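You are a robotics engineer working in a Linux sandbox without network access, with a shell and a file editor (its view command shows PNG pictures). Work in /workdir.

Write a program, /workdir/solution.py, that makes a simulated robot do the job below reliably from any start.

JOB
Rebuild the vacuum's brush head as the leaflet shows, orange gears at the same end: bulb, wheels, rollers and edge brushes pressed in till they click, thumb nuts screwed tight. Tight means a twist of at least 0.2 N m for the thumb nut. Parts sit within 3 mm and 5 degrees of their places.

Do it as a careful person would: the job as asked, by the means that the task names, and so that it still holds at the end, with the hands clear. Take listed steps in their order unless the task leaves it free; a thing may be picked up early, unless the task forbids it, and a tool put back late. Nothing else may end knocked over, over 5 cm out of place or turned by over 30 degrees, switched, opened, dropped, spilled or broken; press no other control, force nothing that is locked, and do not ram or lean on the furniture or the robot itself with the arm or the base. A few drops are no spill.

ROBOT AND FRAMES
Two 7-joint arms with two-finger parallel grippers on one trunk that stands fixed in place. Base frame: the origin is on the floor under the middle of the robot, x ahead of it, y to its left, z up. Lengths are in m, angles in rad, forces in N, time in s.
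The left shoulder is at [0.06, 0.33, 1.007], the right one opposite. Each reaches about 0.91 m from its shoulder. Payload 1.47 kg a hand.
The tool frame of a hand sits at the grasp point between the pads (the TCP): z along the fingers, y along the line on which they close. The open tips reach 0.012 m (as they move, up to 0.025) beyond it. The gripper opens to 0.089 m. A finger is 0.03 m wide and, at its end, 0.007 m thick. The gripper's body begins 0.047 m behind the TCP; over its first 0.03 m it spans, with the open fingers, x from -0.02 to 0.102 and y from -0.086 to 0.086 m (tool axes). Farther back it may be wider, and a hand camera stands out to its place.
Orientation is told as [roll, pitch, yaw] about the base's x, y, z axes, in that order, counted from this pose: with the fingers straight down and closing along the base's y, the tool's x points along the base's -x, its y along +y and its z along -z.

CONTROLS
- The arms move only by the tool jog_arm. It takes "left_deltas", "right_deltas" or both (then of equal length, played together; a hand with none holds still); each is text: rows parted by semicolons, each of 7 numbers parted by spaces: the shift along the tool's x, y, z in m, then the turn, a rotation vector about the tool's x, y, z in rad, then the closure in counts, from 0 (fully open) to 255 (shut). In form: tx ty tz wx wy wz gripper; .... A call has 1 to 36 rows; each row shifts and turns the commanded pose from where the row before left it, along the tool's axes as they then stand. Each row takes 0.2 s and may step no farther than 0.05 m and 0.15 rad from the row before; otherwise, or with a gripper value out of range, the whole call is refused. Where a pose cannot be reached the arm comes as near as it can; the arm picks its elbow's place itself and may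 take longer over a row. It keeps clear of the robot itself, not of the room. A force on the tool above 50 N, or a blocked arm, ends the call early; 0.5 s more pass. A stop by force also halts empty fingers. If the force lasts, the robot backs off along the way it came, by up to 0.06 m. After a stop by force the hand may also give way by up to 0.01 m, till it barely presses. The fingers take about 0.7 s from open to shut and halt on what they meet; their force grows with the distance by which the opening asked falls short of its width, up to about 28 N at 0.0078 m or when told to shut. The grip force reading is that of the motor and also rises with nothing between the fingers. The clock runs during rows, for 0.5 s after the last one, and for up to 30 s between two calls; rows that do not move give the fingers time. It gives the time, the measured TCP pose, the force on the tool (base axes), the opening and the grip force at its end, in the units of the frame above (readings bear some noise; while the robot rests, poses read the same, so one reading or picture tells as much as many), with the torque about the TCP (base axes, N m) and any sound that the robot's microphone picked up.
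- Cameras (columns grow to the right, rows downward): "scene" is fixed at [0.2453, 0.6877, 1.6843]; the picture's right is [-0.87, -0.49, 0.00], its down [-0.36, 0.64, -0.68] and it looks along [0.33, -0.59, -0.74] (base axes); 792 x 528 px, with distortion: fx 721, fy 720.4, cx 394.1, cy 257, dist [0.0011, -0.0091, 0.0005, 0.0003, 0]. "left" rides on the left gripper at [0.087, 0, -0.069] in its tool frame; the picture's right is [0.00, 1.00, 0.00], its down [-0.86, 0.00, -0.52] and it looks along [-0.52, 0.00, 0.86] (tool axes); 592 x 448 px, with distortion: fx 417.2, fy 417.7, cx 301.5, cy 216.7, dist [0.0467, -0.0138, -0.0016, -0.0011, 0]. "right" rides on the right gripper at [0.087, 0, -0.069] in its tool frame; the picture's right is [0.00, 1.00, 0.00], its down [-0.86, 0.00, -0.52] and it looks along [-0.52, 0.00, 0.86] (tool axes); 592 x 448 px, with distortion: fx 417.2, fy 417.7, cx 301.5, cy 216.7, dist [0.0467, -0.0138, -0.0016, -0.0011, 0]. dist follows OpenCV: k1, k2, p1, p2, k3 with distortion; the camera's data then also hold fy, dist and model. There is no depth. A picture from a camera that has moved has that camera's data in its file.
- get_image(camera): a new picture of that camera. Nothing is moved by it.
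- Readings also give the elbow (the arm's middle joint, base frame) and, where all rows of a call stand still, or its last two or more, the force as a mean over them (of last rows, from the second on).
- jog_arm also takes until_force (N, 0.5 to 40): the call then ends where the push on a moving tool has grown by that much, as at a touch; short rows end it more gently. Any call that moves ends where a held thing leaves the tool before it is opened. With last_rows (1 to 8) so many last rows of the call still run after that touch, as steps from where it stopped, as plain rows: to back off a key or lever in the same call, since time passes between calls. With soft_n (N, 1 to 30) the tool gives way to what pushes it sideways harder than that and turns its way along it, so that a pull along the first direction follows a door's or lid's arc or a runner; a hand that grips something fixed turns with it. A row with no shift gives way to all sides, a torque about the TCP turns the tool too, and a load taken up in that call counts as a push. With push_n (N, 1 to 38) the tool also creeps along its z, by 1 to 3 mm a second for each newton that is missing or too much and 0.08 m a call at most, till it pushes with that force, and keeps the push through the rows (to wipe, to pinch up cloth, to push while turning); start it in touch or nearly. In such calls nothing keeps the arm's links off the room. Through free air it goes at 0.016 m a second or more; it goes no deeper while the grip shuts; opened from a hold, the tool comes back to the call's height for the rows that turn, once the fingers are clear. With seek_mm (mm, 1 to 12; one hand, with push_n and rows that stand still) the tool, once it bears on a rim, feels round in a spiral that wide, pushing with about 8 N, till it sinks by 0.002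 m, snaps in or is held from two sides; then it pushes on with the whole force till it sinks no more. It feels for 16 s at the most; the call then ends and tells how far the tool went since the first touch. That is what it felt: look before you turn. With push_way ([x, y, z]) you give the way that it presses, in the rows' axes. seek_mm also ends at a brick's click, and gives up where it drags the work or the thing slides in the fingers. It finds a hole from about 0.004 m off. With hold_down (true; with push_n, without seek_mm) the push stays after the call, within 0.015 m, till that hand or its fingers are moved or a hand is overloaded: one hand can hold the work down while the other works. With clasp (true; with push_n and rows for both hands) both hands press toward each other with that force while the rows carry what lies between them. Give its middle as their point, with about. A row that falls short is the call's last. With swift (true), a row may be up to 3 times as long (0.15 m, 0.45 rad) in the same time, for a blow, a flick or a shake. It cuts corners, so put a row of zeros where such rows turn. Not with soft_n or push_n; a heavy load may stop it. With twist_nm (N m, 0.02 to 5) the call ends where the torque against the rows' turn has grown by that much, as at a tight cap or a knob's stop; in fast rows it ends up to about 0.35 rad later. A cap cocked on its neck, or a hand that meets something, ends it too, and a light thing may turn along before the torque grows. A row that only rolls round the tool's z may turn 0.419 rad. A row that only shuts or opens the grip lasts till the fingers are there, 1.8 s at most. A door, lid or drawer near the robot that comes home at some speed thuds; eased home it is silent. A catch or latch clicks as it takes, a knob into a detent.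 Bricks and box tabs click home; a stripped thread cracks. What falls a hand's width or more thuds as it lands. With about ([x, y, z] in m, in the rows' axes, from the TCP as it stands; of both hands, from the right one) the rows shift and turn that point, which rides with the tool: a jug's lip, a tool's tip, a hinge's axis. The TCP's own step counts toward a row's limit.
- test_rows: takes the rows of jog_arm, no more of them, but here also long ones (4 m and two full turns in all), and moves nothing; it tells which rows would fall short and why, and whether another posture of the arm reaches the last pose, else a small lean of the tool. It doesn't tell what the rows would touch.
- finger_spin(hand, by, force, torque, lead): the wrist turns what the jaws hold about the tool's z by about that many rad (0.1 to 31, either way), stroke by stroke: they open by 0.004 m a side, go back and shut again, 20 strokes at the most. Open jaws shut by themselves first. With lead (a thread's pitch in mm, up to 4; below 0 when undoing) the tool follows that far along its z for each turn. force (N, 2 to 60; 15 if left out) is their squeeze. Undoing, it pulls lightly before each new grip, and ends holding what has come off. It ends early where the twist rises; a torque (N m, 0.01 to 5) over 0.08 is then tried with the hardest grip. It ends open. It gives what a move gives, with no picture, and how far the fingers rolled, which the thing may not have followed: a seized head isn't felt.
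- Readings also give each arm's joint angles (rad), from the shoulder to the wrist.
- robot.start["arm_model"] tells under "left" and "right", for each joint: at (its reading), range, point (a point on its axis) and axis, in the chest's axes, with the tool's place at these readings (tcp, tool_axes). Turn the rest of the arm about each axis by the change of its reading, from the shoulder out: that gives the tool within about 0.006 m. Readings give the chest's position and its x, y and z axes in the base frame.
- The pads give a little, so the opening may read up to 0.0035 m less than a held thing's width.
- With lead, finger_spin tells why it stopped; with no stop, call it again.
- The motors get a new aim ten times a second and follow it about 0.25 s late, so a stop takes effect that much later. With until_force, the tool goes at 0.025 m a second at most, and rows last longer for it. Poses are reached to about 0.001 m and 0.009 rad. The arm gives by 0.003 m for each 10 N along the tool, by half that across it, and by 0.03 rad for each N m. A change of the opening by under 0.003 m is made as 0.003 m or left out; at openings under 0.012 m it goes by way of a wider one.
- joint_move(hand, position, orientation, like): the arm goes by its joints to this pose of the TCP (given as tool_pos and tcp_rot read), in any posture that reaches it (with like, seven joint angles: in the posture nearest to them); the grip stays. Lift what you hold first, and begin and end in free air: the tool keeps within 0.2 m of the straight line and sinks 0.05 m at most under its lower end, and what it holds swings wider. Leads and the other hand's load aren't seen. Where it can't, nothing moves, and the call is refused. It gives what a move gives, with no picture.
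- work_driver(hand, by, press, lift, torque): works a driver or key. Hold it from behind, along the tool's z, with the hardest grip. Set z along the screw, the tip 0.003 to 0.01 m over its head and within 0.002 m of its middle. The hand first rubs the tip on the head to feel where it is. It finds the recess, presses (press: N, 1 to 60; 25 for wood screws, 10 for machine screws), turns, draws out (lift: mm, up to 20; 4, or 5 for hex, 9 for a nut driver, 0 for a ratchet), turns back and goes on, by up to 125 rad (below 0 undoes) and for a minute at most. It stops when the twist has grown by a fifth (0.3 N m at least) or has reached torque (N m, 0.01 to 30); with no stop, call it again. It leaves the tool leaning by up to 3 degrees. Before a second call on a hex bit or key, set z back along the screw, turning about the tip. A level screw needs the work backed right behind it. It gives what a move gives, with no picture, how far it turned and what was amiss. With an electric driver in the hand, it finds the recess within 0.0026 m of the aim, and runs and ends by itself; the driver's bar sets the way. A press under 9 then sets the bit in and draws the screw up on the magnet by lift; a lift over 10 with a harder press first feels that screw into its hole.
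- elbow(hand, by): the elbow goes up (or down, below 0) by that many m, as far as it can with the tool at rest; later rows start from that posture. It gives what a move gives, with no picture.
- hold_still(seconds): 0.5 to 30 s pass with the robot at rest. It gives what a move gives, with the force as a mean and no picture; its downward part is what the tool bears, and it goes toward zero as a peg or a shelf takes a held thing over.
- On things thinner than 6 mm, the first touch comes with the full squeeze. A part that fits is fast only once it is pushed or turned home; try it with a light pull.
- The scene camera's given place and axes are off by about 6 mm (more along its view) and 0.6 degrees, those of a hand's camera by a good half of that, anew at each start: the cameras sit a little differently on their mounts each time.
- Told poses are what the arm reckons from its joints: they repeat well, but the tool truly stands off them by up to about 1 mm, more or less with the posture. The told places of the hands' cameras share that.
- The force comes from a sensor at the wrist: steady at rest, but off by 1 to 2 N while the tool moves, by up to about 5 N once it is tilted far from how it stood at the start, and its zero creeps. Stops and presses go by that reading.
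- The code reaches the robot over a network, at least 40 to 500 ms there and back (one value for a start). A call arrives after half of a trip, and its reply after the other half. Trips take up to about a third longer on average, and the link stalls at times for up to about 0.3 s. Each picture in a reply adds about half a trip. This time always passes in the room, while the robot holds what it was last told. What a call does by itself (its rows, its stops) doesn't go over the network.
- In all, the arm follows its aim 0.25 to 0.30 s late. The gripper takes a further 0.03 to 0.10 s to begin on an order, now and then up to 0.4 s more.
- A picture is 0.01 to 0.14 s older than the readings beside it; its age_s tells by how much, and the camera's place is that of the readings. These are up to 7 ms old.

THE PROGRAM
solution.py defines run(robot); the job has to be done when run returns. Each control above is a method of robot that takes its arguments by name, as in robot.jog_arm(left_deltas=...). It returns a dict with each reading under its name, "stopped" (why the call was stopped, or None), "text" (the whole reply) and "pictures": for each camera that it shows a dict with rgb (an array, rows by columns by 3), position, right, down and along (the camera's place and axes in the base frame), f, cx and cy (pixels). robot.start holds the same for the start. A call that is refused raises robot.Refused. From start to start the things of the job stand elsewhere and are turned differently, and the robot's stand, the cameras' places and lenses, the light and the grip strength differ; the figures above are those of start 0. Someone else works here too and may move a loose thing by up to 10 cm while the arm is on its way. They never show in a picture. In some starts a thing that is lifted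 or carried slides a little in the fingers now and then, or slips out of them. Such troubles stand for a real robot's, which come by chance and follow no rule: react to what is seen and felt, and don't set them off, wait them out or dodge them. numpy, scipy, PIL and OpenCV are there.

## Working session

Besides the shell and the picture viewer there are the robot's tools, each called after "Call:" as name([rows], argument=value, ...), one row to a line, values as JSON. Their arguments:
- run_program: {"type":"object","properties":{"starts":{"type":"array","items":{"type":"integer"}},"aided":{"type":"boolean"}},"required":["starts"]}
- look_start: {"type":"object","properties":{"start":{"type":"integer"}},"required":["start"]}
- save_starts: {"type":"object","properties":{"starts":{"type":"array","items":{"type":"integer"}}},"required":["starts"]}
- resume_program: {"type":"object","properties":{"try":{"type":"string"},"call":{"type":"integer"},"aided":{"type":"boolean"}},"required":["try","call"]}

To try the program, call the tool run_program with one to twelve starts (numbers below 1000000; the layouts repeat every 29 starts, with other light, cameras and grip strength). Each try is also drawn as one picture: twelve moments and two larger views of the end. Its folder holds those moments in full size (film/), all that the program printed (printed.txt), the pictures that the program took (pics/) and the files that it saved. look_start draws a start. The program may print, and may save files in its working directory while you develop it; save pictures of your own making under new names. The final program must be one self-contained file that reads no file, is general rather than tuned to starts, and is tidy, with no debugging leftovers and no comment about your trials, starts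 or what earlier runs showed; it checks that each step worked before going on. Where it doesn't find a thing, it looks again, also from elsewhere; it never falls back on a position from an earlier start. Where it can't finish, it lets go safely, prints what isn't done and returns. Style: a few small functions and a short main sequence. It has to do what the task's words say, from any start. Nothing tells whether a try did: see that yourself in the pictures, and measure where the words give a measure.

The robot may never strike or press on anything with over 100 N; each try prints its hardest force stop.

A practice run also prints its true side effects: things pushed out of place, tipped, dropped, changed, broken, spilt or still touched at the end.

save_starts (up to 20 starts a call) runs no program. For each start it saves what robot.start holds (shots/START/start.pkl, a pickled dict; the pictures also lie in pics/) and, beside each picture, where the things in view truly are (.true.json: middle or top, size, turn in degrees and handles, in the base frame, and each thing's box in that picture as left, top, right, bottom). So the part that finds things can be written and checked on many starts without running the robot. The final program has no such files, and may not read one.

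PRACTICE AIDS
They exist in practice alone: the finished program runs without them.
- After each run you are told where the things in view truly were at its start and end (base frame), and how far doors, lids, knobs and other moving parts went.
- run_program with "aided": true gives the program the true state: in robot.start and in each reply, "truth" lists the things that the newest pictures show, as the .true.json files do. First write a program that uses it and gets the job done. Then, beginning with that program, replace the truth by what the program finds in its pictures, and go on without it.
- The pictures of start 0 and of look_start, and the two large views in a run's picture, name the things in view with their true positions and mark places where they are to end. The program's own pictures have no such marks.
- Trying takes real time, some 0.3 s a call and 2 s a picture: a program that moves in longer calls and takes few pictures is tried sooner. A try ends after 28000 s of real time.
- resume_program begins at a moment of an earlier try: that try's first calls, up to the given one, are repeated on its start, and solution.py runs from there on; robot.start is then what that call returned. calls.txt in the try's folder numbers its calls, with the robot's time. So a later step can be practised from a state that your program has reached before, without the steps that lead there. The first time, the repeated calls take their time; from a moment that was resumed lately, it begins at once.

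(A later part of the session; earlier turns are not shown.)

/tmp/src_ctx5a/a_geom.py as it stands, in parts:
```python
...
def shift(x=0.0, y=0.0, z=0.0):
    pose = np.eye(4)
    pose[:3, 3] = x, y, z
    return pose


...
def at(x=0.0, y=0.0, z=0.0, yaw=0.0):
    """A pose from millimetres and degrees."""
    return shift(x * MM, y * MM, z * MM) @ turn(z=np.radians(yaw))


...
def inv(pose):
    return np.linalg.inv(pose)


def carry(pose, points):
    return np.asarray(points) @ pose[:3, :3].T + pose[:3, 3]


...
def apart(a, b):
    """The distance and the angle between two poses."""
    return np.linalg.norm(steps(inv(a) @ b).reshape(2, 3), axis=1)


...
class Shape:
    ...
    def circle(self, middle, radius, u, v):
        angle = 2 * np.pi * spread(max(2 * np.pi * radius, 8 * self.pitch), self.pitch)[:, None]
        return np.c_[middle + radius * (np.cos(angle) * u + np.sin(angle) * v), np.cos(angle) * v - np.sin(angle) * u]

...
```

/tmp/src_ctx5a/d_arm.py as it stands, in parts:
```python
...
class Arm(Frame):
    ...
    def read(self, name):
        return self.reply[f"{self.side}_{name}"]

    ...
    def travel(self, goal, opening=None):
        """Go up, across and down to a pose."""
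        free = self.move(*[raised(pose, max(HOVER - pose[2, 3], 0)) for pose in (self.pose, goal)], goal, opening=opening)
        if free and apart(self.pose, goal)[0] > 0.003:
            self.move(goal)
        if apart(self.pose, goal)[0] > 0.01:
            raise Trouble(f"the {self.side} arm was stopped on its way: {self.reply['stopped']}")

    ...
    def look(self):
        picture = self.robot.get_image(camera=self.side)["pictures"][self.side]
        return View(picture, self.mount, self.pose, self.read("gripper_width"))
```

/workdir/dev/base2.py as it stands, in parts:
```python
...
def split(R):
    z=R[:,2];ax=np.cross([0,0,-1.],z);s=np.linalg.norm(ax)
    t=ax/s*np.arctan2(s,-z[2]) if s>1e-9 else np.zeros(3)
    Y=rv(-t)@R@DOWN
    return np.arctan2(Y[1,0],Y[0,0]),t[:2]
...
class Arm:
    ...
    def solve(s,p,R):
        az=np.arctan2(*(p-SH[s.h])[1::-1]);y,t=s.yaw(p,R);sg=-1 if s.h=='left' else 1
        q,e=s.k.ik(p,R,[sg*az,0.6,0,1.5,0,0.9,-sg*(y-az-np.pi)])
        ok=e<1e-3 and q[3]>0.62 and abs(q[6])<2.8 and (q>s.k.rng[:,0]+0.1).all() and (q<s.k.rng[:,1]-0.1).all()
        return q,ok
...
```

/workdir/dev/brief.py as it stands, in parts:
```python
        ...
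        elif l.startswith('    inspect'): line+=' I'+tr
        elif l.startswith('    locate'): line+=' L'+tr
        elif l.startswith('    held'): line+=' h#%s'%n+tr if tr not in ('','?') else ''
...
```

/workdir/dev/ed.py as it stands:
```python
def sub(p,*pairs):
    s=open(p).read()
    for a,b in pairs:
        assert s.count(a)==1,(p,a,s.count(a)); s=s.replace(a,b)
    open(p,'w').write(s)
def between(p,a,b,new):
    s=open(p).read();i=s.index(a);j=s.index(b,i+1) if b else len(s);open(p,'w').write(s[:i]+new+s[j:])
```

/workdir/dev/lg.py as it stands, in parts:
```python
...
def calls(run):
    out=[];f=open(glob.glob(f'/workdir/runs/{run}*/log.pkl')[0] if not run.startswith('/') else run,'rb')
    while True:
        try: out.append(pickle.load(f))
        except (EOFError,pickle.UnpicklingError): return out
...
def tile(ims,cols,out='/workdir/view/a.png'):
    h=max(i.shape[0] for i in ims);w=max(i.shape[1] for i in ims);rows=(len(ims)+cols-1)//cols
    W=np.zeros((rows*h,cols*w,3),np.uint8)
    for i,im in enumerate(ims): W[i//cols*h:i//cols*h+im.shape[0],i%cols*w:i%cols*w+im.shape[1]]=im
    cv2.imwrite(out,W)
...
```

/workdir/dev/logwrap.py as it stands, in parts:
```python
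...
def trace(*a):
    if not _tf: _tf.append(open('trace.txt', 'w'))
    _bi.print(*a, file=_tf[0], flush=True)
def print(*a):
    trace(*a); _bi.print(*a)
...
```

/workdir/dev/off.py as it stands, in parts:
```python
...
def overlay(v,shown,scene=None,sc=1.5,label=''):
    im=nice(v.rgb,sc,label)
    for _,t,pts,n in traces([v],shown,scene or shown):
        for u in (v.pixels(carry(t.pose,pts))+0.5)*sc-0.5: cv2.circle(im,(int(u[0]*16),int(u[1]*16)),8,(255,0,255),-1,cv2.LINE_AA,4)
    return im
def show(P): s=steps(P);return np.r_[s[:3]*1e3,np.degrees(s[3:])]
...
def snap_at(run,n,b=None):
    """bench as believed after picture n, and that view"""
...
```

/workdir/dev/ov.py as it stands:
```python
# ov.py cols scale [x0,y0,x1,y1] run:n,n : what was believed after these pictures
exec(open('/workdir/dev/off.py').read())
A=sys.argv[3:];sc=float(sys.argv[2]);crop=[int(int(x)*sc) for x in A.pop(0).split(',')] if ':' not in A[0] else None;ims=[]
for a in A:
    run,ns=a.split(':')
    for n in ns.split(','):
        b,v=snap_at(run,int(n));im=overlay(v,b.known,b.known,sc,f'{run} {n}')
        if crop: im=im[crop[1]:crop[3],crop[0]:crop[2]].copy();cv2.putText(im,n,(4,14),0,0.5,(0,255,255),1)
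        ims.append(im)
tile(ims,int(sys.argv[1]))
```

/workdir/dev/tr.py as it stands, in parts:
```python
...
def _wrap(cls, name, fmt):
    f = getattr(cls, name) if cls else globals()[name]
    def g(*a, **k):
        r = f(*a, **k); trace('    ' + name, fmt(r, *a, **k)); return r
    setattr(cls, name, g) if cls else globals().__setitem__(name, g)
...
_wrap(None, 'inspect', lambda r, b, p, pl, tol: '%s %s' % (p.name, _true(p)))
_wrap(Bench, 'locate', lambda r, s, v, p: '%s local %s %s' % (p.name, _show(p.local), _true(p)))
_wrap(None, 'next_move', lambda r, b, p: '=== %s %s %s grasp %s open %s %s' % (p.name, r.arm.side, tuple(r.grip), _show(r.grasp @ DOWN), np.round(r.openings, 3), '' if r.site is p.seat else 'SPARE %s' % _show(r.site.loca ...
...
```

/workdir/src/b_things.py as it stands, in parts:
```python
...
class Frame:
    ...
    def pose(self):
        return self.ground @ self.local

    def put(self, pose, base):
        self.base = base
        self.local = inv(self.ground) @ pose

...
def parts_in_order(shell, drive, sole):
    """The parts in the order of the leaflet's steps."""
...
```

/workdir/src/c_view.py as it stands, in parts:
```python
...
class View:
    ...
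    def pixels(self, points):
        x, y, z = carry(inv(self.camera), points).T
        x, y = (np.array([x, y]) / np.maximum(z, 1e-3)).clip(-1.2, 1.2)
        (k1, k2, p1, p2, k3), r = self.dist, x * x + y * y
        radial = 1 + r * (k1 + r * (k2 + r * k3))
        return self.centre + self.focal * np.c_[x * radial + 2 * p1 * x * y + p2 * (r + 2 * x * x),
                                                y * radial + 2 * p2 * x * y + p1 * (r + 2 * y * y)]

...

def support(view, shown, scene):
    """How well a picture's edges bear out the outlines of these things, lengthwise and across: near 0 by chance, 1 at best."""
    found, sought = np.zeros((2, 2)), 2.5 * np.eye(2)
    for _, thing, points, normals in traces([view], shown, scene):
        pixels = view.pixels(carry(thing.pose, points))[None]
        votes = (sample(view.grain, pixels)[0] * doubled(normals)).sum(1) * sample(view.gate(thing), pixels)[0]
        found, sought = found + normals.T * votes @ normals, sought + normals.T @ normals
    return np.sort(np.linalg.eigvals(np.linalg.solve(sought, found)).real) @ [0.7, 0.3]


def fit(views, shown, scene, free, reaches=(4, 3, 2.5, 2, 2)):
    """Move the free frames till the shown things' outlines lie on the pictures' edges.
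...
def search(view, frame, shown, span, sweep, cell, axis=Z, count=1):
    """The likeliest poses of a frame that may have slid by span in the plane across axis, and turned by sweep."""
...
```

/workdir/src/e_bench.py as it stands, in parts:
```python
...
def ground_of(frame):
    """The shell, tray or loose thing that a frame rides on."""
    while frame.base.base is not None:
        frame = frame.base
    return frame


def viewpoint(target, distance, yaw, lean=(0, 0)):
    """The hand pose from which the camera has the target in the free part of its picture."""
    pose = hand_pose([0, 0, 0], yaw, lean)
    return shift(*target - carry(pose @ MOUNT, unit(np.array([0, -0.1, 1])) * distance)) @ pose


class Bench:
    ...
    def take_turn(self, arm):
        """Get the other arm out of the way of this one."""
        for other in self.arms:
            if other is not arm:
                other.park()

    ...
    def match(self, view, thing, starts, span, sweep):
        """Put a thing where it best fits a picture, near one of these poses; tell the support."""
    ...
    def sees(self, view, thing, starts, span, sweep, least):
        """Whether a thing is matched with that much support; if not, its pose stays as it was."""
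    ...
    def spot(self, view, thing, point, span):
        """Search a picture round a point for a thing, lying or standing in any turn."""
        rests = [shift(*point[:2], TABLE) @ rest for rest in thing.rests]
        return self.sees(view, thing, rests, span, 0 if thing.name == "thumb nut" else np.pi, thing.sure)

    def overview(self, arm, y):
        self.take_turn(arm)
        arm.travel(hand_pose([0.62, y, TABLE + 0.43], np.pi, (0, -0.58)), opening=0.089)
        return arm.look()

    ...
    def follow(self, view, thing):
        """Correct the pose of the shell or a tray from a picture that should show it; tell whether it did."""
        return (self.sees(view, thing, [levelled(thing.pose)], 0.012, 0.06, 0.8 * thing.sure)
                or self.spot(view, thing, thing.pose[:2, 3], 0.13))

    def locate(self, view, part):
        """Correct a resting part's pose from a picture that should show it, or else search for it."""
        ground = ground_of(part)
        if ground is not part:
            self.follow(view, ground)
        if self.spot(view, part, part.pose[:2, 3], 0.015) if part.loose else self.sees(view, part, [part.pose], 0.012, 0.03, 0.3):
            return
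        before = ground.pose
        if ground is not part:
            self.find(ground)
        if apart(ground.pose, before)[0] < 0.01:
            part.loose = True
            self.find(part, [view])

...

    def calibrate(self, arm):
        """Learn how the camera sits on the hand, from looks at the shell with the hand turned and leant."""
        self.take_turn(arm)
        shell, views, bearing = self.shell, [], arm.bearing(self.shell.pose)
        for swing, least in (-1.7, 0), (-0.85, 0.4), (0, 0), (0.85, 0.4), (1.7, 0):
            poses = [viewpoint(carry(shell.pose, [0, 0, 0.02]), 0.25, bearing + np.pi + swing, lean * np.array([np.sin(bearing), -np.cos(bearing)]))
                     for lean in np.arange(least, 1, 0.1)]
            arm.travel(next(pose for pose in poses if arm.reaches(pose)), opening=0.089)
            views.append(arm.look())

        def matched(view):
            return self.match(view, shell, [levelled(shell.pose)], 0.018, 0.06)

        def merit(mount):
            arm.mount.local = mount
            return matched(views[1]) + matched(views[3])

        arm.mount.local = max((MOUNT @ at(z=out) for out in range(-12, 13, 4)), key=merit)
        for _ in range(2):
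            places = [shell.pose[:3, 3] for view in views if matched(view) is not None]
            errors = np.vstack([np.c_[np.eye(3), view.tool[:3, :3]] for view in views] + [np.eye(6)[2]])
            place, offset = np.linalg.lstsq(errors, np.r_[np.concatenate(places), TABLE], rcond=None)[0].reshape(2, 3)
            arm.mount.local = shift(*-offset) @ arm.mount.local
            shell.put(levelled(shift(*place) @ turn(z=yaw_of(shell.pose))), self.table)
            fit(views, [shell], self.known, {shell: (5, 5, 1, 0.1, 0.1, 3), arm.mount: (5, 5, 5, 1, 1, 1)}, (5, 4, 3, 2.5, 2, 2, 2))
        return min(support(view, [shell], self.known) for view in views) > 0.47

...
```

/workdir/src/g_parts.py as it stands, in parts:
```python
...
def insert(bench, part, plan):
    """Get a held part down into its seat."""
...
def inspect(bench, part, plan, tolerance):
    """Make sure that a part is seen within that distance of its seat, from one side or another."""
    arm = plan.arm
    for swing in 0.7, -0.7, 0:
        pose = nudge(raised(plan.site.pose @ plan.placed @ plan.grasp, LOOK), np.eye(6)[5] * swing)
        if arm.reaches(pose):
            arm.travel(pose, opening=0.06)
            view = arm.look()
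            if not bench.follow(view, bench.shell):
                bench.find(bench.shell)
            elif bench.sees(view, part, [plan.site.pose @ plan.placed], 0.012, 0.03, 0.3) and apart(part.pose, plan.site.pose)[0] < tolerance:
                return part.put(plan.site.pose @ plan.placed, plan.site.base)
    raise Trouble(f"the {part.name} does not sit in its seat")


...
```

```bash
cd /workdir && grep -n "match circuit" -B3 runs/018_start102/trace.txt | head -8 | cut -c1-200; cat > /tmp/t11.py <<'EOF'
exec(open('/workdir/dev/off.py').read())
ims=[]
for run,n,k in ('018_start102',68,0),('018_start104',68,0),('018_start101',163,6),('018_start103',187,6):
    b,v=snap_at(run,n);th=b.parts[k];th.loose=False;th.base=b.trays[0];th.local=parts_in_order(b.shell,*b.trays)[k].local
    b.follow(v,ground_of(th));p0=th.pose;print('nominal',support(v,[th],b.known))
    im=overlay(v,[th],b.known,3);u=v.pixels([th.pose[:3,3]])[0]*3;ims.append(cv2.getRectSubPix(im,(400,800),tuple(map(float,u))))
    uu=(u/3).astype(int);print(v.hues[uu[1]-20:uu[1]+20:5,uu[0]])
tile(ims,4)
EOF
python3 /tmp/t11.py
```

```text
136-  #67 t176 jog_a L  [639.8, 291.7, 121.7] [0.0, 0.0, -90.1] F [0.1, 0.0, -0.4] T [0.0, 0.03, 0.0] w59.9 f0   
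137-  #68 pic left  real 487
138-    match drive tray span 0.012 -> 0.48 [628.4, 362.9, -0.5, -0.1, -0.0, -90.1]
139:    match circuit board span 0.012 -> 0.00 [72.5, 10.0, 23.0, 0.0, -0.0, 0.0]
140-  #69 t183 jog_a L  [619.2, 449.4, 431.4] [-0.1, 33.3, 179.8] F [-0.1, 0.4, -0.1] T [-0.04, -0.03, -0.04] w88.8 f0   
141-  #70 pic left  real 503
142-    match drive tray span 0.250 -> 0.61 [630.3, 363.2, 0.5, 0.0, 0.1, -90.0]
143:    match circuit board span 0.250 -> 0.27 [-133.5, -69.4, 22.9, -0.1, -0.1, -90.3]
nominal -0.14290455203793365
[[-0.57 -0.55]
 [-0.58 -0.53]
 [-0.59 -0.55]
 [-0.51 -0.52]
 [-0.49 -0.55]
 [-0.46 -0.55]
 [-0.5  -0.56]
 [-0.55 -0.55]]
nominal -0.2014352038611184
[[-0.42 -0.31]
 [-0.4  -0.28]
 [-0.26 -0.34]
 [-0.16 -0.38]
 [-0.15 -0.38]
 [-0.16 -0.35]
 [-0.36 -0.35]
 [-0.43 -0.35]]
nominal 0.19188492066800786
[[ 0.33 -1.16]
 [ 0.33 -1.16]
 [ 0.34 -1.14]
 [ 0.34 -1.14]
 [ 0.35 -1.11]
 [ 0.35 -1.13]
 [ 0.35 -1.13]
 [ 0.34 -1.08]]
nominal 0.2120678479001487
[[ 0.36 -1.12]
 [ 0.36 -1.14]
 [ 0.36 -1.09]
 [ 0.36 -1.08]
 [ 0.36 -1.11]
 [ 0.38 -1.11]
 [ 0.36 -1.09]
 [ 0.36 -1.13]]
```

View /workdir/view/a.png

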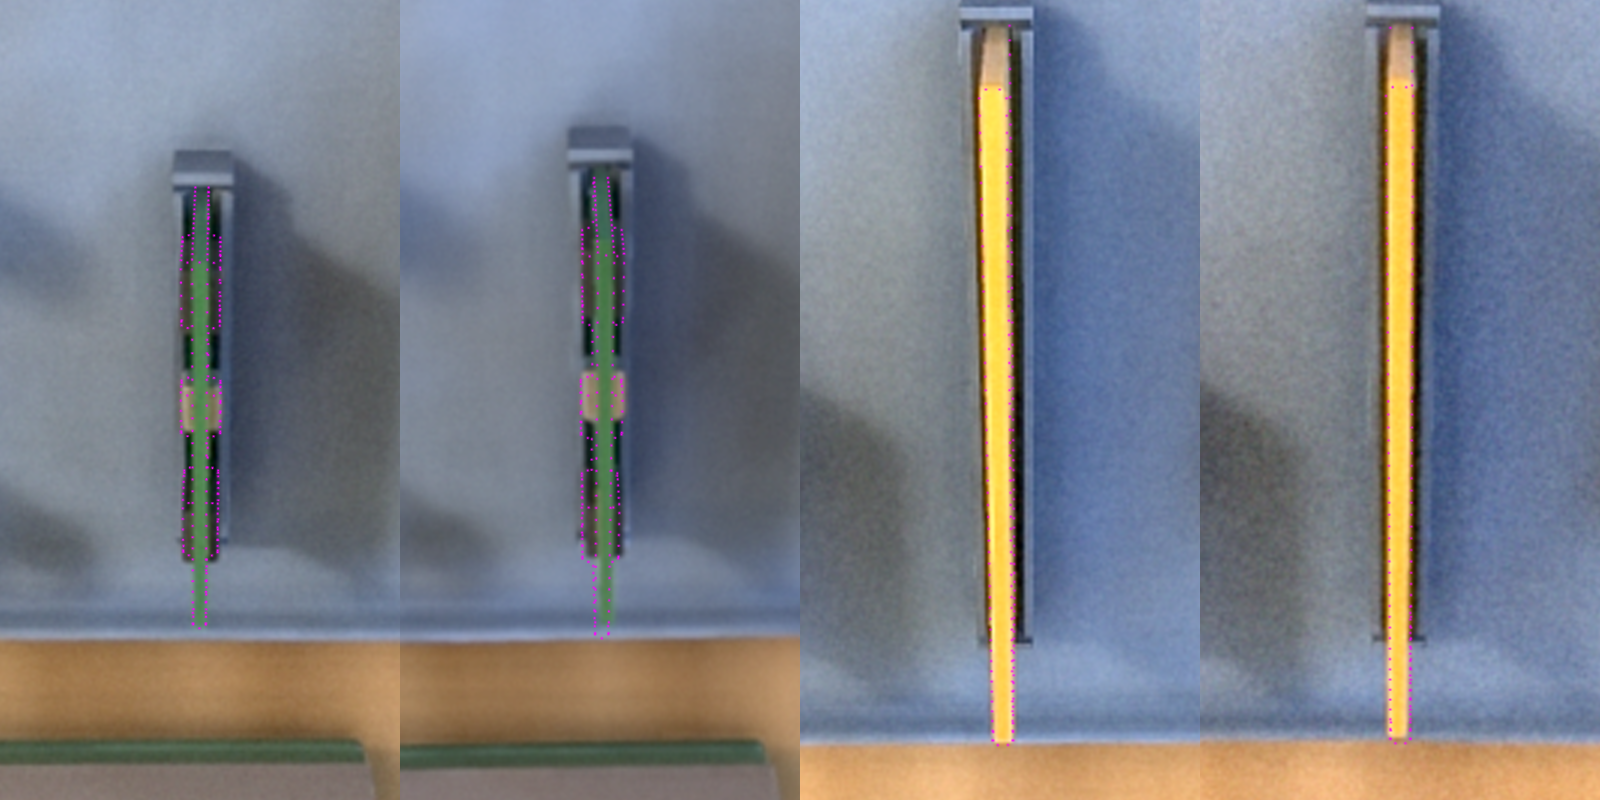

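```bash
cd /workdir && s(){ awk -v a=$2 -v b=$3 '/^  #/{n=substr($1,2)+0} n>=a&&n<=b' runs/$1/trace.txt | sed 's/; the commanded pose is now the measured one//; s/ real [0-9]*//' | cut -c1-${4:-190}; }; declare -f s > dev/s.sh; s 018_start104 293 303; echo; s 018_start101 247 257; echo; s 018_start101 334 376 | grep -v "match\|pic\|push_n"
```

```text
  #293 pic left 
    match drive tray span 0.012 -> 0.48 [630.3, 364.6, -1.1, -0.2, 0.1, -91.2]
    match motor span 0.012 -> 0.44 [38.4, 128.4, 22.0, 0.0, 0.0, -0.3]
    locate motor local [38.4, 128.4, 22.0, 0.0, 0.0, -0.3] true [0.1, -10.5, 1.5] yaw -90.0 tilt 11
  #294 t1000 jog_a L  [758.1, 323.4, 74.4] [-0.2, 0.1, -91.3] F [2.1, -0.8, -0.4] T [0.12, 0.35, 0.02] w52.0 f0   
  #295 t1002 jog_a L {'until_force': 5} [756.8, 323.8, 39.0] [-0.2, 0.1, -91.3] F [2.2, -0.7, -0.2] T [0.09, 0.36, 0.02] w52.0 f0   
  #296 t1004 jog_a L  [757.0, 323.9, 39.3] [-0.2, 0.1, -91.3] F [2.1, -0.7, -0.1] T [0.03, 0.36, 0.03] w35.2 f28   
  #297 t1005 jog_a L  [756.9, 323.9, 63.6] [-0.2, 0.1, -91.3] F [2.2, -0.8, -2.5] T [0.12, 0.36, 0.02] w35.2 f28   
  #298 t1007 jog_a L  [728.9, 271.1, 144.5] [-0.2, 0.1, -91.3] F [2.0, -0.7, -0.5] T [0.11, 0.34, 0.02] w0.0 f23  row 4 (left hand): the held thing left the tool; the commanded pose is 
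Mishap: the left arm was stopped on its way: stopped in row 4 (left hand): the held thing left the tool.
  #299 t1008 jog_a L  [728.9, 271.2, 144.7] [-0.2, 0.1, -91.3] F [2.0, -0.8, -0.4] T [0.12, 0.33, 0.02] w8.0 f0   
    slide drive tray [630.3, 364.6, -1.1, -0.2, 0.1, -91.2]
    slide sole tray [674.6, -383.6, 1.1, -0.1, 0.0, -89.5]
    slide shell [568.4, 60.3, -1.5, 0.0, -0.0, -91.9]
    next_move === motor left (0, 36.2, -5.5, (0, 0, 0)) grasp [0.0, 0.0, 18.4, 0.0, 0.0, 0.0] open [0.052 0.044] 
  #300 t1011 jog_a L  [728.5, 270.7, 219.7] [-0.2, 0.1, -91.3] F [2.1, -1.0, -0.1] T [0.15, 0.36, 0.02] w60.0 f0   
  #301 pic left 
    match motor span 0.015 -> 0.15 [91.7, 92.6, 22.4, 0.1, -0.1, 83.0]
    match motor span 0.250 -> 0.57 [38.9, 130.0, 22.4, 0.1, -0.2, -0.2]
    locate motor local [38.9, 130.0, 22.4, 0.1, -0.2, -0.2] true [-0.5, -10.0, 1.0] yaw -91.0 tilt 11
    next_move === motor left (0, 36.2, -5.5, (0, 0, 0)) grasp [0.0, 0.0, 18.4, 0.0, 0.0, 0.0] open [0.052 0.044] 
  #302 t1017 jog_a L  [759.6, 323.3, 114.8] [-0.1, 0.0, -91.3] F [2.5, -0.7, -0.2] T [0.1, 0.39, 0.02] w60.0 f0   
  #303 pic left 
    match drive tray span 0.012 -> 0.50 [630.7, 364.3, -0.4, -0.1, 0.1, -91.3]
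    match motor span 0.015 -> 0.40 [37.6, 129.4, 22.3, 0.0, -0.0, 0.2]
    locate motor local [37.6, 129.4, 22.3, 0.0, -0.0, 0.2] true [-0.3, -10.8, 0.4] yaw -91.0 tilt 11

  #247 pic left 
    match drive tray span 0.012 -> 0.51 [630.3, 430.5, -0.5, 0.0, -0.0, -90.5]
    match rear wheel span 0.012 -> 0.54 [77.7, -124.7, 29.0, 0.0, 0.0, 0.1]
    locate rear wheel local [77.7, -124.7, 29.0, 0.0, 0.0, 0.1] true [0.1, 1.1, 0.7] yaw -91.0 tilt 11
  #248 t649 jog_a L  [505.4, 353.5, 98.6] [-0.1, 0.1, 179.3] F [-0.2, -0.2, -0.4] T [0.02, -0.02, 0.01] w29.6 f0 q3 0.60  
  #249 t651 jog_a L {'until_force': 5} [504.7, 353.2, 63.6] [-0.1, 0.0, 179.8] F [-0.1, -0.1, -0.7] T [0.01, -0.02, 0.03] w29.6 f0 q3 0.57  
  #250 t652 jog_a L  [504.7, 353.1, 63.5] [-0.1, 0.0, 179.8] F [0.1, -0.2, -0.7] T [0.0, 0.0, 0.02] w14.0 f28 q3 0.57  
  #251 t654 jog_a L  [505.2, 353.1, 89.0] [-0.1, 0.1, 179.8] F [-0.2, 0.0, -1.0] T [-0.02, -0.03, 0.0] w14.0 f28 q3 0.59  
  #252 t659 jog_a L  [643.1, -53.6, 151.4] [0.2, 0.1, 0.2] F [0.1, -0.1, -0.7] T [0.0, -0.02, 0.01] w14.0 f28 q3 0.87  
  #253 pic left 
    held rear wheel true [1.2, 1.5, -6.2] yaw 90.0 tilt 12
    match shell span 0.012 -> 0.69 [576.0, 60.9, -0.0, 0.1, 0.1, -90.1]
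  #254 t662 jog_a L  [643.4, -53.4, 114.6] [0.1, -0.1, 0.1] F [0.4, 0.2, 0.0] T [-0.03, 0.04, 0.01] w14.0 f28 q3 0.86  
  #255 pic left 
    held rear wheel true [0.7, 0.3, -7.4] yaw 90.0 tilt 12
  #256 t663 jog_a L  [642.9, -53.8, 108.0] [0.1, 0.2, 0.0] F [0.0, 0.0, -0.9] T [-0.01, -0.02, 0.01] w14.0 f28 q3 0.86  
  #257 t666 jog_a L {'until_force': 4} [642.9, -54.3, 84.3] [0.1, 0.2, 0.0] F [-0.2, 0.0, -0.4] T [-0.05, -0.04, 0.01] w14.0 f28 q3 0.85 row 15 (left hand): FORCE; the commanded pose now lie
    lower rear wheel HIGH 6.9

  #334 t847 jog_a L {'until_force': 4} [646.7, -61.8, 83.5] [0.1, -0.2, -1.1] F [0.6, -0.2, 0.7] T [-0.06, 0.0, -0.01] w14.0 f28 q3 0.62 row 3 (left hand): FORCE; the commanded pose now lies
    lower rear wheel HIGH 5.8
Mishap: the rear wheel would not go into its seat.
  #335 t849 jog_a L  [646.4, -61.9, 113.1] [0.2, -0.2, -1.2] F [0.1, -0.5, -1.2] T [0.06, 0.02, 0.02] w14.0 f28 q3 0.63  
  #336 t851 jog_a L  [646.2, -61.6, 144.3] [0.2, -0.2, -1.1] F [-0.3, -0.2, -1.1] T [0.02, -0.04, 0.01] w14.0 f28 q3 0.62  
    slide drive tray [630.3, 430.5, -0.5, 0.0, -0.0, -90.5]
    slide sole tray [676.5, -385.1, -0.8, 0.0, -0.0, -90.1]
    slide shell [581.0, 55.0, 0.2, 0.1, 0.1, -91.0]
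  #337 t852 jog_a L  [645.9, -61.2, 152.3] [0.4, 0.2, -0.9] F [-0.2, -0.3, -0.8] T [0.02, -0.03, 0.0] w14.0 f28 q3 0.61  
    held rear wheel true [1.4, 0.9, -5.1] yaw 89.0 tilt 12
  #339 t855 jog_a L  [649.1, -61.8, 116.0] [0.1, -0.2, -0.7] F [0.3, 0.1, 0.2] T [-0.03, 0.02, 0.02] w14.0 f28 q3 0.61  
    held rear wheel true [2.0, 1.7, -5.8] yaw 89.0 tilt 12
  #341 t856 jog_a L  [645.9, -63.4, 107.7] [0.1, 0.1, -1.3] F [0.0, -0.1, -0.9] T [0.01, 0.0, 0.0] w14.0 f28 q3 0.62  
  #342 t860 jog_a L {'until_force': 4} [646.2, -63.7, 83.5] [0.1, 0.1, -1.3] F [0.3, 0.0, -0.2] T [0.03, -0.01, 0.02] w14.0 f27 q3 0.61 row 16 (left hand): FORCE; the commanded pose now lies
    lower rear wheel HIGH 5.8
    rub rear wheel 0.002 RUBBED 5.8
  #345 t869 jog_a L {'until_force': 4} [646.2, -64.4, 83.6] [0.1, 0.2, -1.6] F [0.5, 0.0, 0.6] T [0.01, -0.01, 0.01] w14.0 f28 q3 0.61 row 3 (left hand): FORCE; the commanded pose now lies o
    lower rear wheel HIGH 5.9
    rub rear wheel 0.003 RUBBED 5.8
  #348 t878 jog_a L {'until_force': 4} [646.6, -64.0, 83.5] [0.0, 0.2, -1.3] F [0.8, -0.4, 0.2] T [0.02, -0.01, 0.0] w14.0 f28 q3 0.60 row 3 (left hand): FORCE; the commanded pose now lies o
    lower rear wheel HIGH 5.8
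    rub rear wheel 0.004 RUBBED 5.8
  #351 t886 jog_a L {'until_force': 4} [646.3, -64.2, 83.5] [0.0, 0.0, -1.9] F [0.2, 0.1, 0.4] T [-0.02, -0.01, -0.3] w14.0 f28 q3 0.59 row 3 (left hand): FORCE; the commanded pose now lies 
    lower rear wheel HIGH 5.8
  #352 t888 jog_a L  [646.3, -64.2, 83.4] [0.0, 0.0, -1.4] F [0.3, -0.4, -0.7] T [0.04, 0.05, 0.01] w30.0 f0 q3 0.59  
  #353 t889 jog_a L  [646.4, -64.1, 109.0] [0.0, 0.0, -0.9] F [0.3, -0.3, -0.7] T [0.02, 0.04, 0.01] w30.0 f0 q3 0.59  
Mishap: the rear wheel does not sit in its seat.
  #354 t891 jog_a L  [646.6, -63.6, 139.0] [0.0, 0.0, -0.9] F [0.0, -0.3, -0.6] T [0.03, -0.02, 0.01] w30.0 f0 q3 0.59  
  #355 t892 jog_a L  [646.7, -63.6, 144.0] [0.0, 0.0, -0.9] F [0.0, -0.1, -0.7] T [-0.01, -0.01, 0.0] w30.0 f0 q3 0.58  
    slide drive tray [630.3, 430.5, -0.5, 0.0, -0.0, -90.5]
    slide sole tray [676.5, -385.1, -0.8, 0.0, -0.0, -90.1]
    slide shell [582.4, 53.6, 0.2, 0.1, 0.1, -91.0]
    next_move === rear wheel right (90, 13.6, 10, (0, 0, 0)) grasp [0.0, 0.0, 34.9, -0.0, -0.0, -90.0] open [0.03 0.03] 
  #356 t897 jog_a L  [417.4, 419.2, 231.6] [0.2, -0.1, -179.7] F [0.1, -0.5, -0.5] T [0.07, 0.01, 0.0] w30.0 f0   
  #357 t898 jog_a L  [420.3, 419.3, 230.2] [0.1, -0.2, -179.9] F [0.3, -0.4, -0.6] T [0.03, 0.02, 0.01] w30.0 f0   
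  #358 t903 jog_a R  [647.6, -63.5, 151.7] [-0.1, 0.1, -1.1] F [0.2, -0.1, 0.6] T [0.02, 0.02, 0.01] w59.2 f0 q3 0.43  
    locate rear wheel local [115.4, 67.1, 42.5, 0.1, -0.0, 178.0] true [-0.4, 1.5, 0.8] yaw 88.0 tilt 12
  #360 t907 jog_a R  [647.3, -63.8, 111.8] [0.0, 0.0, -1.9] F [-0.2, 0.2, 0.4] T [-0.01, -0.02, 0.01] w29.2 f0 q3 0.42  
  #361 t909 jog_a R {'until_force': 5} [646.6, -63.8, 76.1] [0.0, 0.1, -1.9] F [-0.4, -0.2, 0.0] T [0.03, -0.05, 0.01] w29.2 f0 q3 0.41  
  #362 t910 jog_a R  [646.6, -63.7, 76.2] [0.0, 0.0, -1.9] F [-0.2, 0.3, 0.5] T [0.01, -0.01, -0.01] w14.0 f28 q3 0.41  
  #363 t912 jog_a R  [646.9, -63.0, 101.4] [-0.1, 0.0, -2.0] F [0.2, -0.1, -6.9] T [-0.48, -0.29, 0.01] w14.8 f28 q3 0.42  
  #364 t914 jog_a R  [646.2, -64.2, 151.4] [0.3, 0.0, -0.2] F [0.1, -0.3, -6.3] T [-0.3, -0.27, 0.0] w16.0 f27 q3 0.45  
    held rear wheel true [1.0, -3.0, -0.4] yaw 89.0 tilt 22
  #366 t932 jog_a R  [419.3, -419.7, 229.0] [0.1, 0.0, 179.6] F [-0.1, -0.1, -6.9] T [0.14, 0.1, -0.08] w16.0 f28   [('heard', 'thud')]
  #367 t936 jog_a L  [620.6, 49.8, 428.4] [-0.3, 33.3, 179.9] F [-0.2, -0.3, -1.2] T [0.01, -0.11, -0.02] w88.8 f0 q3 0.83  [('heard', 'thud')]
  #369 t950 jog_a L  [620.7, 249.0, 428.6] [-0.3, 33.3, 179.9] F [0.0, -0.4, -1.1] T [0.01, -0.08, 0.0] w88.8 f0 q3 0.57  
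  #371 t963 jog_a L  [620.3, 448.7, 429.0] [-0.1, 33.3, 179.8] F [-0.1, -0.2, -1.1] T [0.0, -0.1, -0.03] w88.8 f0   
Mishap: the shell is nowhere to be seen.
    slide drive tray [630.3, 430.5, -0.5, 0.0, -0.0, -90.5]
    slide sole tray [676.5, -385.1, -0.8, 0.0, -0.0, -90.1]
    slide shell [580.3, 50.9, -0.1, 0.1, 0.1, -90.0]
  #373 t977 jog_a L  [419.7, 419.3, 229.7] [0.2, 0.1, 180.0] F [-0.1, -0.4, -0.1] T [0.05, -0.03, 0.0] w88.8 f0   
  #374 t978 joint L  [420.2, 419.8, 229.9] [0.2, 0.0, 179.9] F [0.0, -0.2, -0.3] T [0.01, -0.02, 0.01] w88.8 f0   
  #375 t982 jog_a R  [585.7, -158.9, 173.3] [0.2, -0.1, -48.3] F [-0.6, 0.1, 0.6] T [-0.01, -0.08, 0.02] w0.0 f20  row 18 (right hand): the held thing left the tool; the commanded pose  
Mishap: the right arm was stopped on its way: stopped in row 18 (right hand): the held thing left the tool.
  #376 t984 jog_a R  [586.2, -159.7, 173.2] [0.1, 0.0, -48.3] F [-0.1, -0.3, 0.3] T [0.06, -0.01, 0.01] w8.0 f0   
DEV FAIL rear wheel Trouble('the rear wheel could not be fitted')
Traceback (most recent call last):
  File "solution.py", line 1291, in install
    try: _install(b, part)
         ~~~~~~~~^^^^^^^^^
  File "solution.py", line 1212, in install
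    raise Trouble(f"the {part.name} could not be fitted")
<run_path>.Trouble: the rear wheel could not be fitted

--- state 376 rear wheel
    slide drive tray [630.3, 430.5, -0.5, 0.0, -0.0, -90.5]
    slide sole tray [676.5, -385.1, -0.8, 0.0, -0.0, -90.1]
    slide shell [580.3, 50.9, -0.1, 0.1, 0.1, -90.0]
    next_move === rear wheel left (90, 13.6, 10, (0, 0, 0)) grasp [0.0, 0.0, 34.9, -0.0, -0.0, -90.0] open [0.03 0.03] 
```

```bash
cd /workdir && cat > /tmp/t12.py <<'EOF'
import sys;sys.path.insert(0,'/workdir/dev')
from lg import *
for run in sorted(glob.glob('/workdir/runs/018*')+glob.glob('/workdir/runs/017*')):
    C=calls(run+'/log.pkl');last={};out=[]
    for n,c in enumerate(C):
        if c[0] not in('start','get_image'): continue
        for t in c[2].get('truth') or []:
            nm=t['name']
            if nm in('brush head shell','brush head sole tray','brush head drive tray'):
                p=np.array(t['centre'][:2])
                if nm in last and np.linalg.norm(p-last[nm][1])>0.008: out.append('%s #%d-%d %s'%(nm[11:],last[nm][0],n,np.round((p-last[nm][1])*1e3).astype(int)))
                last[nm]=n,p
    print(run[-12:],'; '.join(out))
print([t for t in C[0][2]['truth']][:3])
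EOF
python3 /tmp/t12.py; . dev/s.sh; s 018_start101 403 406; python3 dev/ov.py 3 0.85 018_start101:253,255 018_start104:473,490,454,600
```

```text
s/017_start0 
s/017_start1 shell #57-65 [-110 -165]; shell #270-278 [ 51 176]
/017_start10 shell #63-71 [-116  -47]; shell #132-177 [-10  -4]; shell #181-189 [9 8]; shell #399-407 [48 28]
s/017_start3 shell #58-66 [-127 -186]; shell #268-276 [ 46 173]
018_start101 shell #58-66 [-126    3]; shell #359-365 [  0 -13]; shell #365-368 [-121 -542]; shell #372-379 [237 284]
018_start102 shell #58-66 [-39  58]; shell #255-263 [  -6 -131]; shell #398-406 [50 76]
018_start103 shell #58-66 [-117  -80]; shell #271-279 [  -5 -133]; shell #471-479 [ 49 190]
018_start104 shell #58-66 [-100   76]; shell #402-410 [  -5 -128]; shell #657-665 [52 66]
[{'name': 'brush head shell', 'centre': [0.674, -0.016, 0.78], 'size': [0.288, 0.19, 0.06], 'yaw': 159.0, 'tilt': 0, 'foot_top_z': [0.75, 0.809]}, {'name': 'brush roll', 'centre': [0.706, 0.394, 0.778], 'size': [0.247, 0.036, 0.036], 'yaw': -7.0, 'tilt': 11, 'foot_top_z': [0.757, 0.799]}, {'name': 'brush motor', 'centre': [0.817, 0.246, 0.772], 'size': [0.092, 0.036, 0.036], 'yaw': -97.0, 'tilt': 11, 'foot_top_z': [0.75, 0.793]}]
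  #403 t1120 jog_a R  [420.5, -419.8, 229.8] [0.2, 0.2, 179.9] F [-0.5, -0.2, 0.6] T [0.03, -0.07, 0.02] w88.8 f0   
  #404 t1123 jog_a L  [646.7, 166.1, 152.9] [-0.2, 0.0, -180.0] F [0.2, -0.4, -0.5] T [0.06, 0.01, 0.02] w14.0 f28   
  #405 pic left 
    held rear wheel true [0.4, 0.8, 0.9] yaw -90.0 tilt 12
    match shell span 0.012 -> 0.02 [583.6, 42.1, -0.1, -0.0, -0.0, -90.0]
    match shell span 0.130 -> 0.05 [466.5, 52.6, -0.0, -0.0, 0.0, 93.8]
  #406 t1133 jog_a L  [531.8, 295.5, 192.1] [0.1, 0.2, 180.0] F [0.2, 0.3, 0.3] T [-0.05, 0.01, 0.01] w0.0 f22  row 6 (left hand): the held thing left the tool; the commanded pose is [('hear
Mishap: the left arm was stopped on its way: stopped in row 6 (left hand): the held thing left the tool.
```

View /workdir/view/a.png

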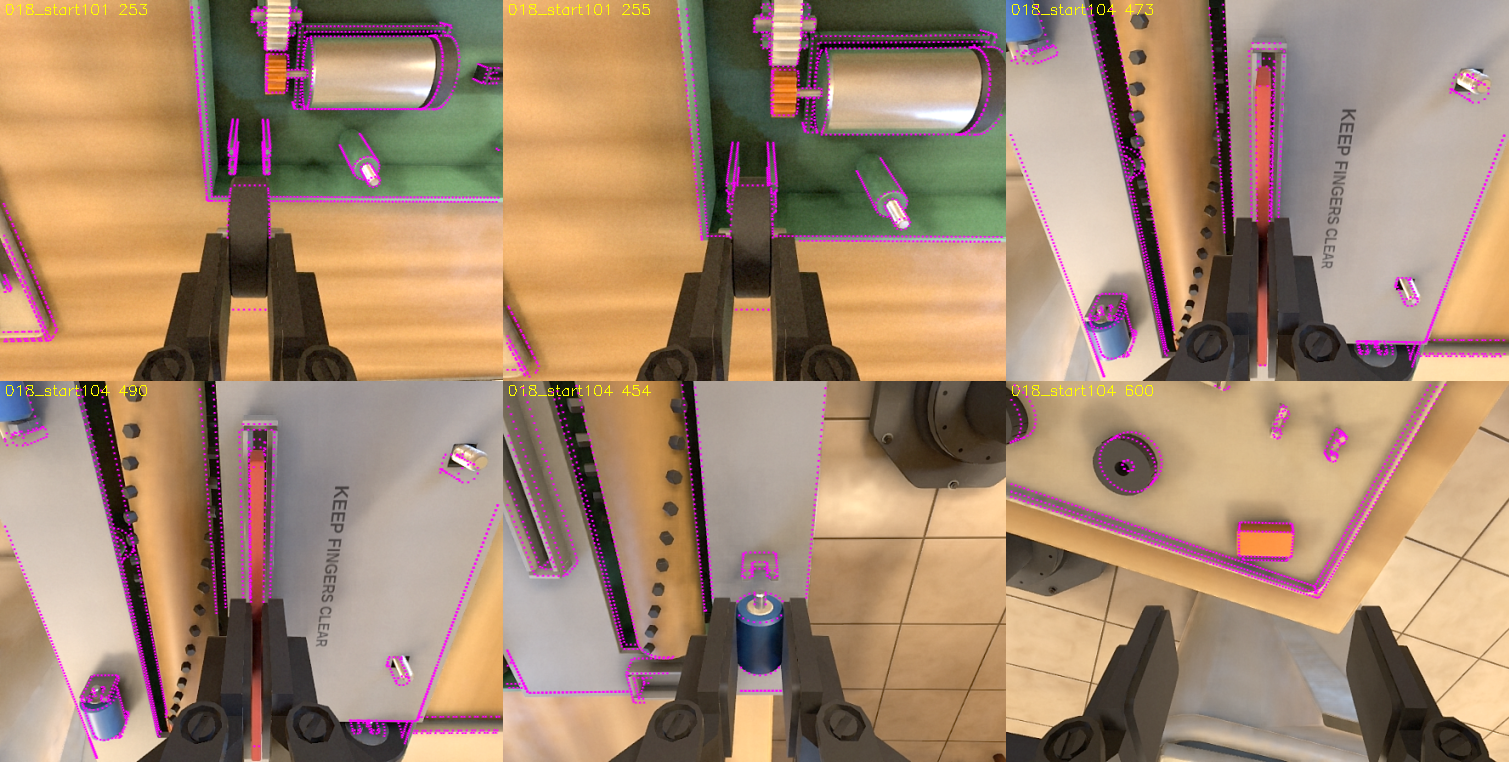

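```bash
cd /workdir && cat > /tmp/e1.py <<'EOF'
import sys;sys.path.insert(0,'/workdir/dev')
from ed import *
sub('/workdir/src/c_view.py',('''def support(view, shown, scene):
    """How well a picture's edges bear out the outlines of these things, lengthwise and across: near 0 by chance, 1 at best."""
''','''def support(view, shown, scene, strict=True):
    """How well a picture's edges bear out the outlines of these things: near 0 by chance, 1 at best.

    If strict, the direction in which they do so least counts most, so that one long edge is not enough.
    """
'''),("    return np.sort(np.linalg.eigvals(np.linalg.solve(sought, found)).real) @ [0.7, 0.3]\n",
"    return np.sort(np.linalg.eigvals(np.linalg.solve(sought, found)).real) @ [0.7, 0.3] if strict else found.trace() / sought.trace()\n"))
sub('/workdir/src/e_bench.py',("""        if self.spot(view, part, part.pose[:2, 3], 0.015) if part.loose else self.sees(view, part, [part.pose], 0.012, 0.03, 0.3):
""","""        if self.spot(view, part, part.pose[:2, 3], 0.015) if part.loose else self.confirm(view, part, strict=False):
"""),('''    def locate(self, view, part):
''','''    def confirm(self, view, part, strict):
        """Whether a picture shows a part about where it is thought to be; if so, its pose is corrected."""
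        start, results = part.pose, []
        for pose in [start] + search(view, part, [part], 0.012, 0.03, 0.0015, count=3):
            part.put(pose, part.base)
            fit([view], [part], self.known, {part: (2, 2, 0.4, 0.5, 0.5, 2)})
            results.append((support(view, [part], self.known, strict) - 25 * apart(part.pose, start)[0], part.pose))
        score, pose = max(results, key=lambda result: result[0])
        part.put(pose if score > 0.27 else start, part.base)
        return score > 0.27

    def locate(self, view, part):
'''),('''    def calibrate(self, arm):
''','''    def circle(self, arm, point, distance, swings):
        """Look at a point from several sides; each swing is a turn of the hand with its least lean."""
        self.take_turn(arm)
        views, bearing = [], arm.bearing(shift(*point))
        for swing, least in swings:
            poses = [viewpoint(point, distance, bearing + np.pi + swing, lean * np.array([np.sin(bearing), -np.cos(bearing)]))
                     for lean in np.arange(least, 1, 0.1)]
            for pose in itertools.islice(filter(arm.reaches, poses), 1):
                arm.travel(pose, opening=0.089)
                views.append(arm.look())
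        return views

    def calibrate(self, arm):
'''))
between('/workdir/src/e_bench.py','''        self.take_turn(arm)
        shell, views, bearing''','''
        def matched''','''        shell = self.shell
        views = self.circle(arm, carry(shell.pose, [0, 0, 0.02]), 0.25, [(-1.7, 0), (-0.85, 0.4), (0, 0), (0.85, 0.4), (1.7, 0)])
''')
sub('/workdir/src/g_parts.py',("bench.sees(view, part, [plan.site.pose @ plan.placed], 0.012, 0.03, 0.3) and","bench.confirm(view, part, strict=True) and"))
sub('/workdir/dev/tr.py',("_wrap(Bench, 'locate'","""_wrap(Bench, 'confirm', lambda r, s, v, p, strict: '%s %s %.2f seat %.1f' % (p.name, r, support(v, [p], s.known, strict), 1e3 * apart(p.pose, p.seat.pose)[0]))
_wrap(Bench, 'locate'"""))
sub('/workdir/dev/brief.py',("        elif l.startswith('    locate')","""        elif l.startswith('    confirm'): m=re.search(r'(True|False) (\\S+) seat (\\S+)',l);line+=' c'+m[2].lstrip('0')+('!' if m[1]=='False' else '')+('(%s)'%m[3] if float(m[3])<30 else '')
        elif l.startswith('    locate')"""))
EOF
python3 /tmp/e1.py; cat > /tmp/t13.py <<'EOF'
# confirm() on the pictures of run 018
exec(open('/workdir/dev/off.py').read())
import re
for run in sys.argv[1:]:
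    n=0;out=[];b=None;jobs=[];seen=set()
    for l in open(f'/workdir/runs/{run}/trace.txt'):
        m=re.match(r'  #(\d+) pic',l)
        if m: n=int(m[1])
        if l.startswith('--- state'): seen=set()
        m=re.match(r'    match (.*) span 0.012 -> (\S+)',l)
        if m and 'tray' not in m[1] and m[1]!='shell' and ('SEAT' in l or not seen): jobs.append((n,m[1],float(m[2]),'SEAT' in l));seen.add(1)
    for n,name,old,seat in jobs:
        b,v=snap_at(run,n,b);k=min([i for i,t in enumerate(b.parts) if t.name==name],key=lambda i:np.linalg.norm((b.parts[i].pose-v.tool)[:3,3]));th=b.parts[k]
        if seat: th.put(min([th.seat.pose@at(yaw=y) for y in th.turns],key=lambda p:apart(p,th.pose)[1]),th.seat.base)
        else: th.loose=False;th.base=b.trays[k>=10];th.local=parts_in_order(b.shell,*b.trays)[k].local
        p0=th.pose;ok=b.confirm(v,th,seat)
        out.append('%d%s %s %.2f(%.1f)%s'%(n,'S'*seat,name.split()[-1],support(v,[th],b.known,seat),1e3*apart(p0,th.pose)[0],'' if ok else '!!'))
    print(run,'; '.join(out),flush=True)
EOF
(python3 /tmp/t13.py 018_start101 018_start102 & python3 /tmp/t13.py 018_start103 018_start104; wait)
```

```text
018_start101 68 board 0.48(2.1); 74 bulb 0.72(0.2); 88S bulb 0.73(0.6); 97S bulb 0.76(0.0); 99 gear 0.45(0.3); 113S gear 0.41(0.2); 115 block 0.68(0.6); 129S block 0.58(0.1); 131 block 0.69(0.4); 145S block 0.61(0.3); 147 motor 0.56(0.2); 161S motor 0.41(0.5); 163 lens 0.92(0.4); 227S lens 0.53(0.3); 229 roll 0.79(0.7); 243S roll 0.61(4.3); 245S roll 0.62(2.8); 247 wheel 0.62(0.2); 359S wheel 0.38(0.4); 379 wheel 0.58(0.1)
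018_start103 68 board 0.69(0.7); 93 bulb 0.78(0.2); 110S bulb 0.72(0.7); 120S bulb 0.72(0.1); 122 gear 0.46(0.4); 136S gear 0.40(0.3); 138 block 0.70(0.6); 152S block 0.62(0.1); 154 block 0.68(0.5); 168S block 0.61(0.2); 170 motor 0.55(0.1); 185S motor 0.40(0.4); 187 lens 0.92(0.8); 201S lens 0.63(0.9); 203 roll 0.80(0.3); 217S roll 0.63(5.9); 219S roll 0.61(4.7); 221S roll 0.64(0.9); 223 wheel 0.61(0.3); 237S wheel 0.47(0.4); 246S wheel 0.44(0.2); 248 wheel 0.62(0.3); 262S wheel 0.56(0.1); 269S wheel 0.56(0.3); 297S plate 0.64(0.1); 299 roller 0.48(1.2); 313S roller 0.49(0.2); 320S roller 0.56(0.4); 322 roller 0.52(1.6); 341S roller 0.52(0.5); 350S roller 0.56(0.4); 352 squeegee 0.87(0.3); 366S squeegee 0.69(0.2); 391S brush 0.51(1.8); 400S brush 0.39(0.5); 459S brush 0.57(0.6); 468S brush 0.50(0.6)
018_start102 68 board 0.68(0.1); 76 bulb 0.74(0.3); 93S bulb 0.78(1.1); 102S bulb 0.72(0.2); 104 gear 0.51(0.1); 118S gear 0.43(0.6); 120 block 0.68(0.1); 134S block 0.61(0.3); 136 block 0.70(0.1); 150S block 0.63(0.3); 152 motor 0.55(0.4); 166S motor 0.42(0.9); 168 lens 0.93(0.5); 185S lens 0.60(0.8); 187 roll 0.79(0.5); 201S roll 0.61(4.0); 203S roll 0.61(4.7); 205S roll 0.63(1.1); 207 wheel 0.65(0.3); 221S wheel 0.47(0.8); 230S wheel 0.45(0.1); 232 wheel 0.68(0.1); 246S wheel 0.60(0.2); 253S wheel 0.62(0.2); 281S plate 0.67(0.1); 283 roller 0.51(0.2); 297S roller 0.53(0.4); 306S roller 0.57(0.5); 308 roller 0.53(1.1); 322S roller 0.60(0.2); 324 squeegee 0.91(1.2); 341S squeegee 0.68(0.1); 357S brush 0.52(0.2); 365S brush 0.40(0.2); 387S brush 0.59(0.7); 396S brush 0.59(1.0)
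018_start104 68 board 0.66(0.5); 216 bulb 0.69(0.1); 230S bulb 0.75(0.9); 240S bulb 0.75(0.1); 242 gear 0.50(0.1); 256S gear 0.47(0.1); 258 block 0.63(0.4); 275S block 0.59(0.3); 277 block 0.68(0.2); 291S block 0.59(0.3); 293 motor 0.49(0.1); 317S motor 0.42(0.2); 319 lens 0.85(0.3); 336S lens 0.56(0.3); 338 roll 0.79(0.7); 352S roll 0.65(5.7); 354S roll 0.68(2.9); 356 wheel 0.66(0.4); 370S wheel 0.51(0.4); 377S wheel 0.50(0.1); 379 wheel 0.60(0.5); 393S wheel 0.61(0.3); 400S wheel 0.61(0.2); 428S plate 0.60(1.9); 430 roller 0.52(0.4); 444S roller 0.55(0.2); 446 roller 0.53(0.4); 463S roller 0.58(0.3); 465 squeegee 0.91(0.5); 573S squeegee 0.44(2.2); 589S brush 0.49(0.3); 598S brush 0.52(1.5); 646S brush 0.61(0.2); 655S brush 0.58(0.3)
```

```bash
cd /workdir && cat > /tmp/t11.py <<'EOF'
exec(open('/workdir/dev/off.py').read())
ims=[]
for run,n in ('018_start102',201),('018_start102',203):
    b,v=snap_at(run,n);th=b.parts[7];th.put(th.seat.pose,b.shell);print(support(v,[th],b.known))
    ims.append(overlay(v,[th,b.parts[3],b.parts[4]],b.known,1.3));b.confirm(v,th,True);print(show(inv(th.seat.pose)@th.pose),support(v,[th],b.known))
tile(ims,2)
EOF
python3 /tmp/t11.py
```

```text
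0.1008030425938115
[-3.95  0.53  0.05  0.    0.03 -0.23] 0.6090323489898036
0.21649699046867188
[-4.68  0.72 -0.03 -0.   -0.09 -0.07] 0.6056393206997406
```

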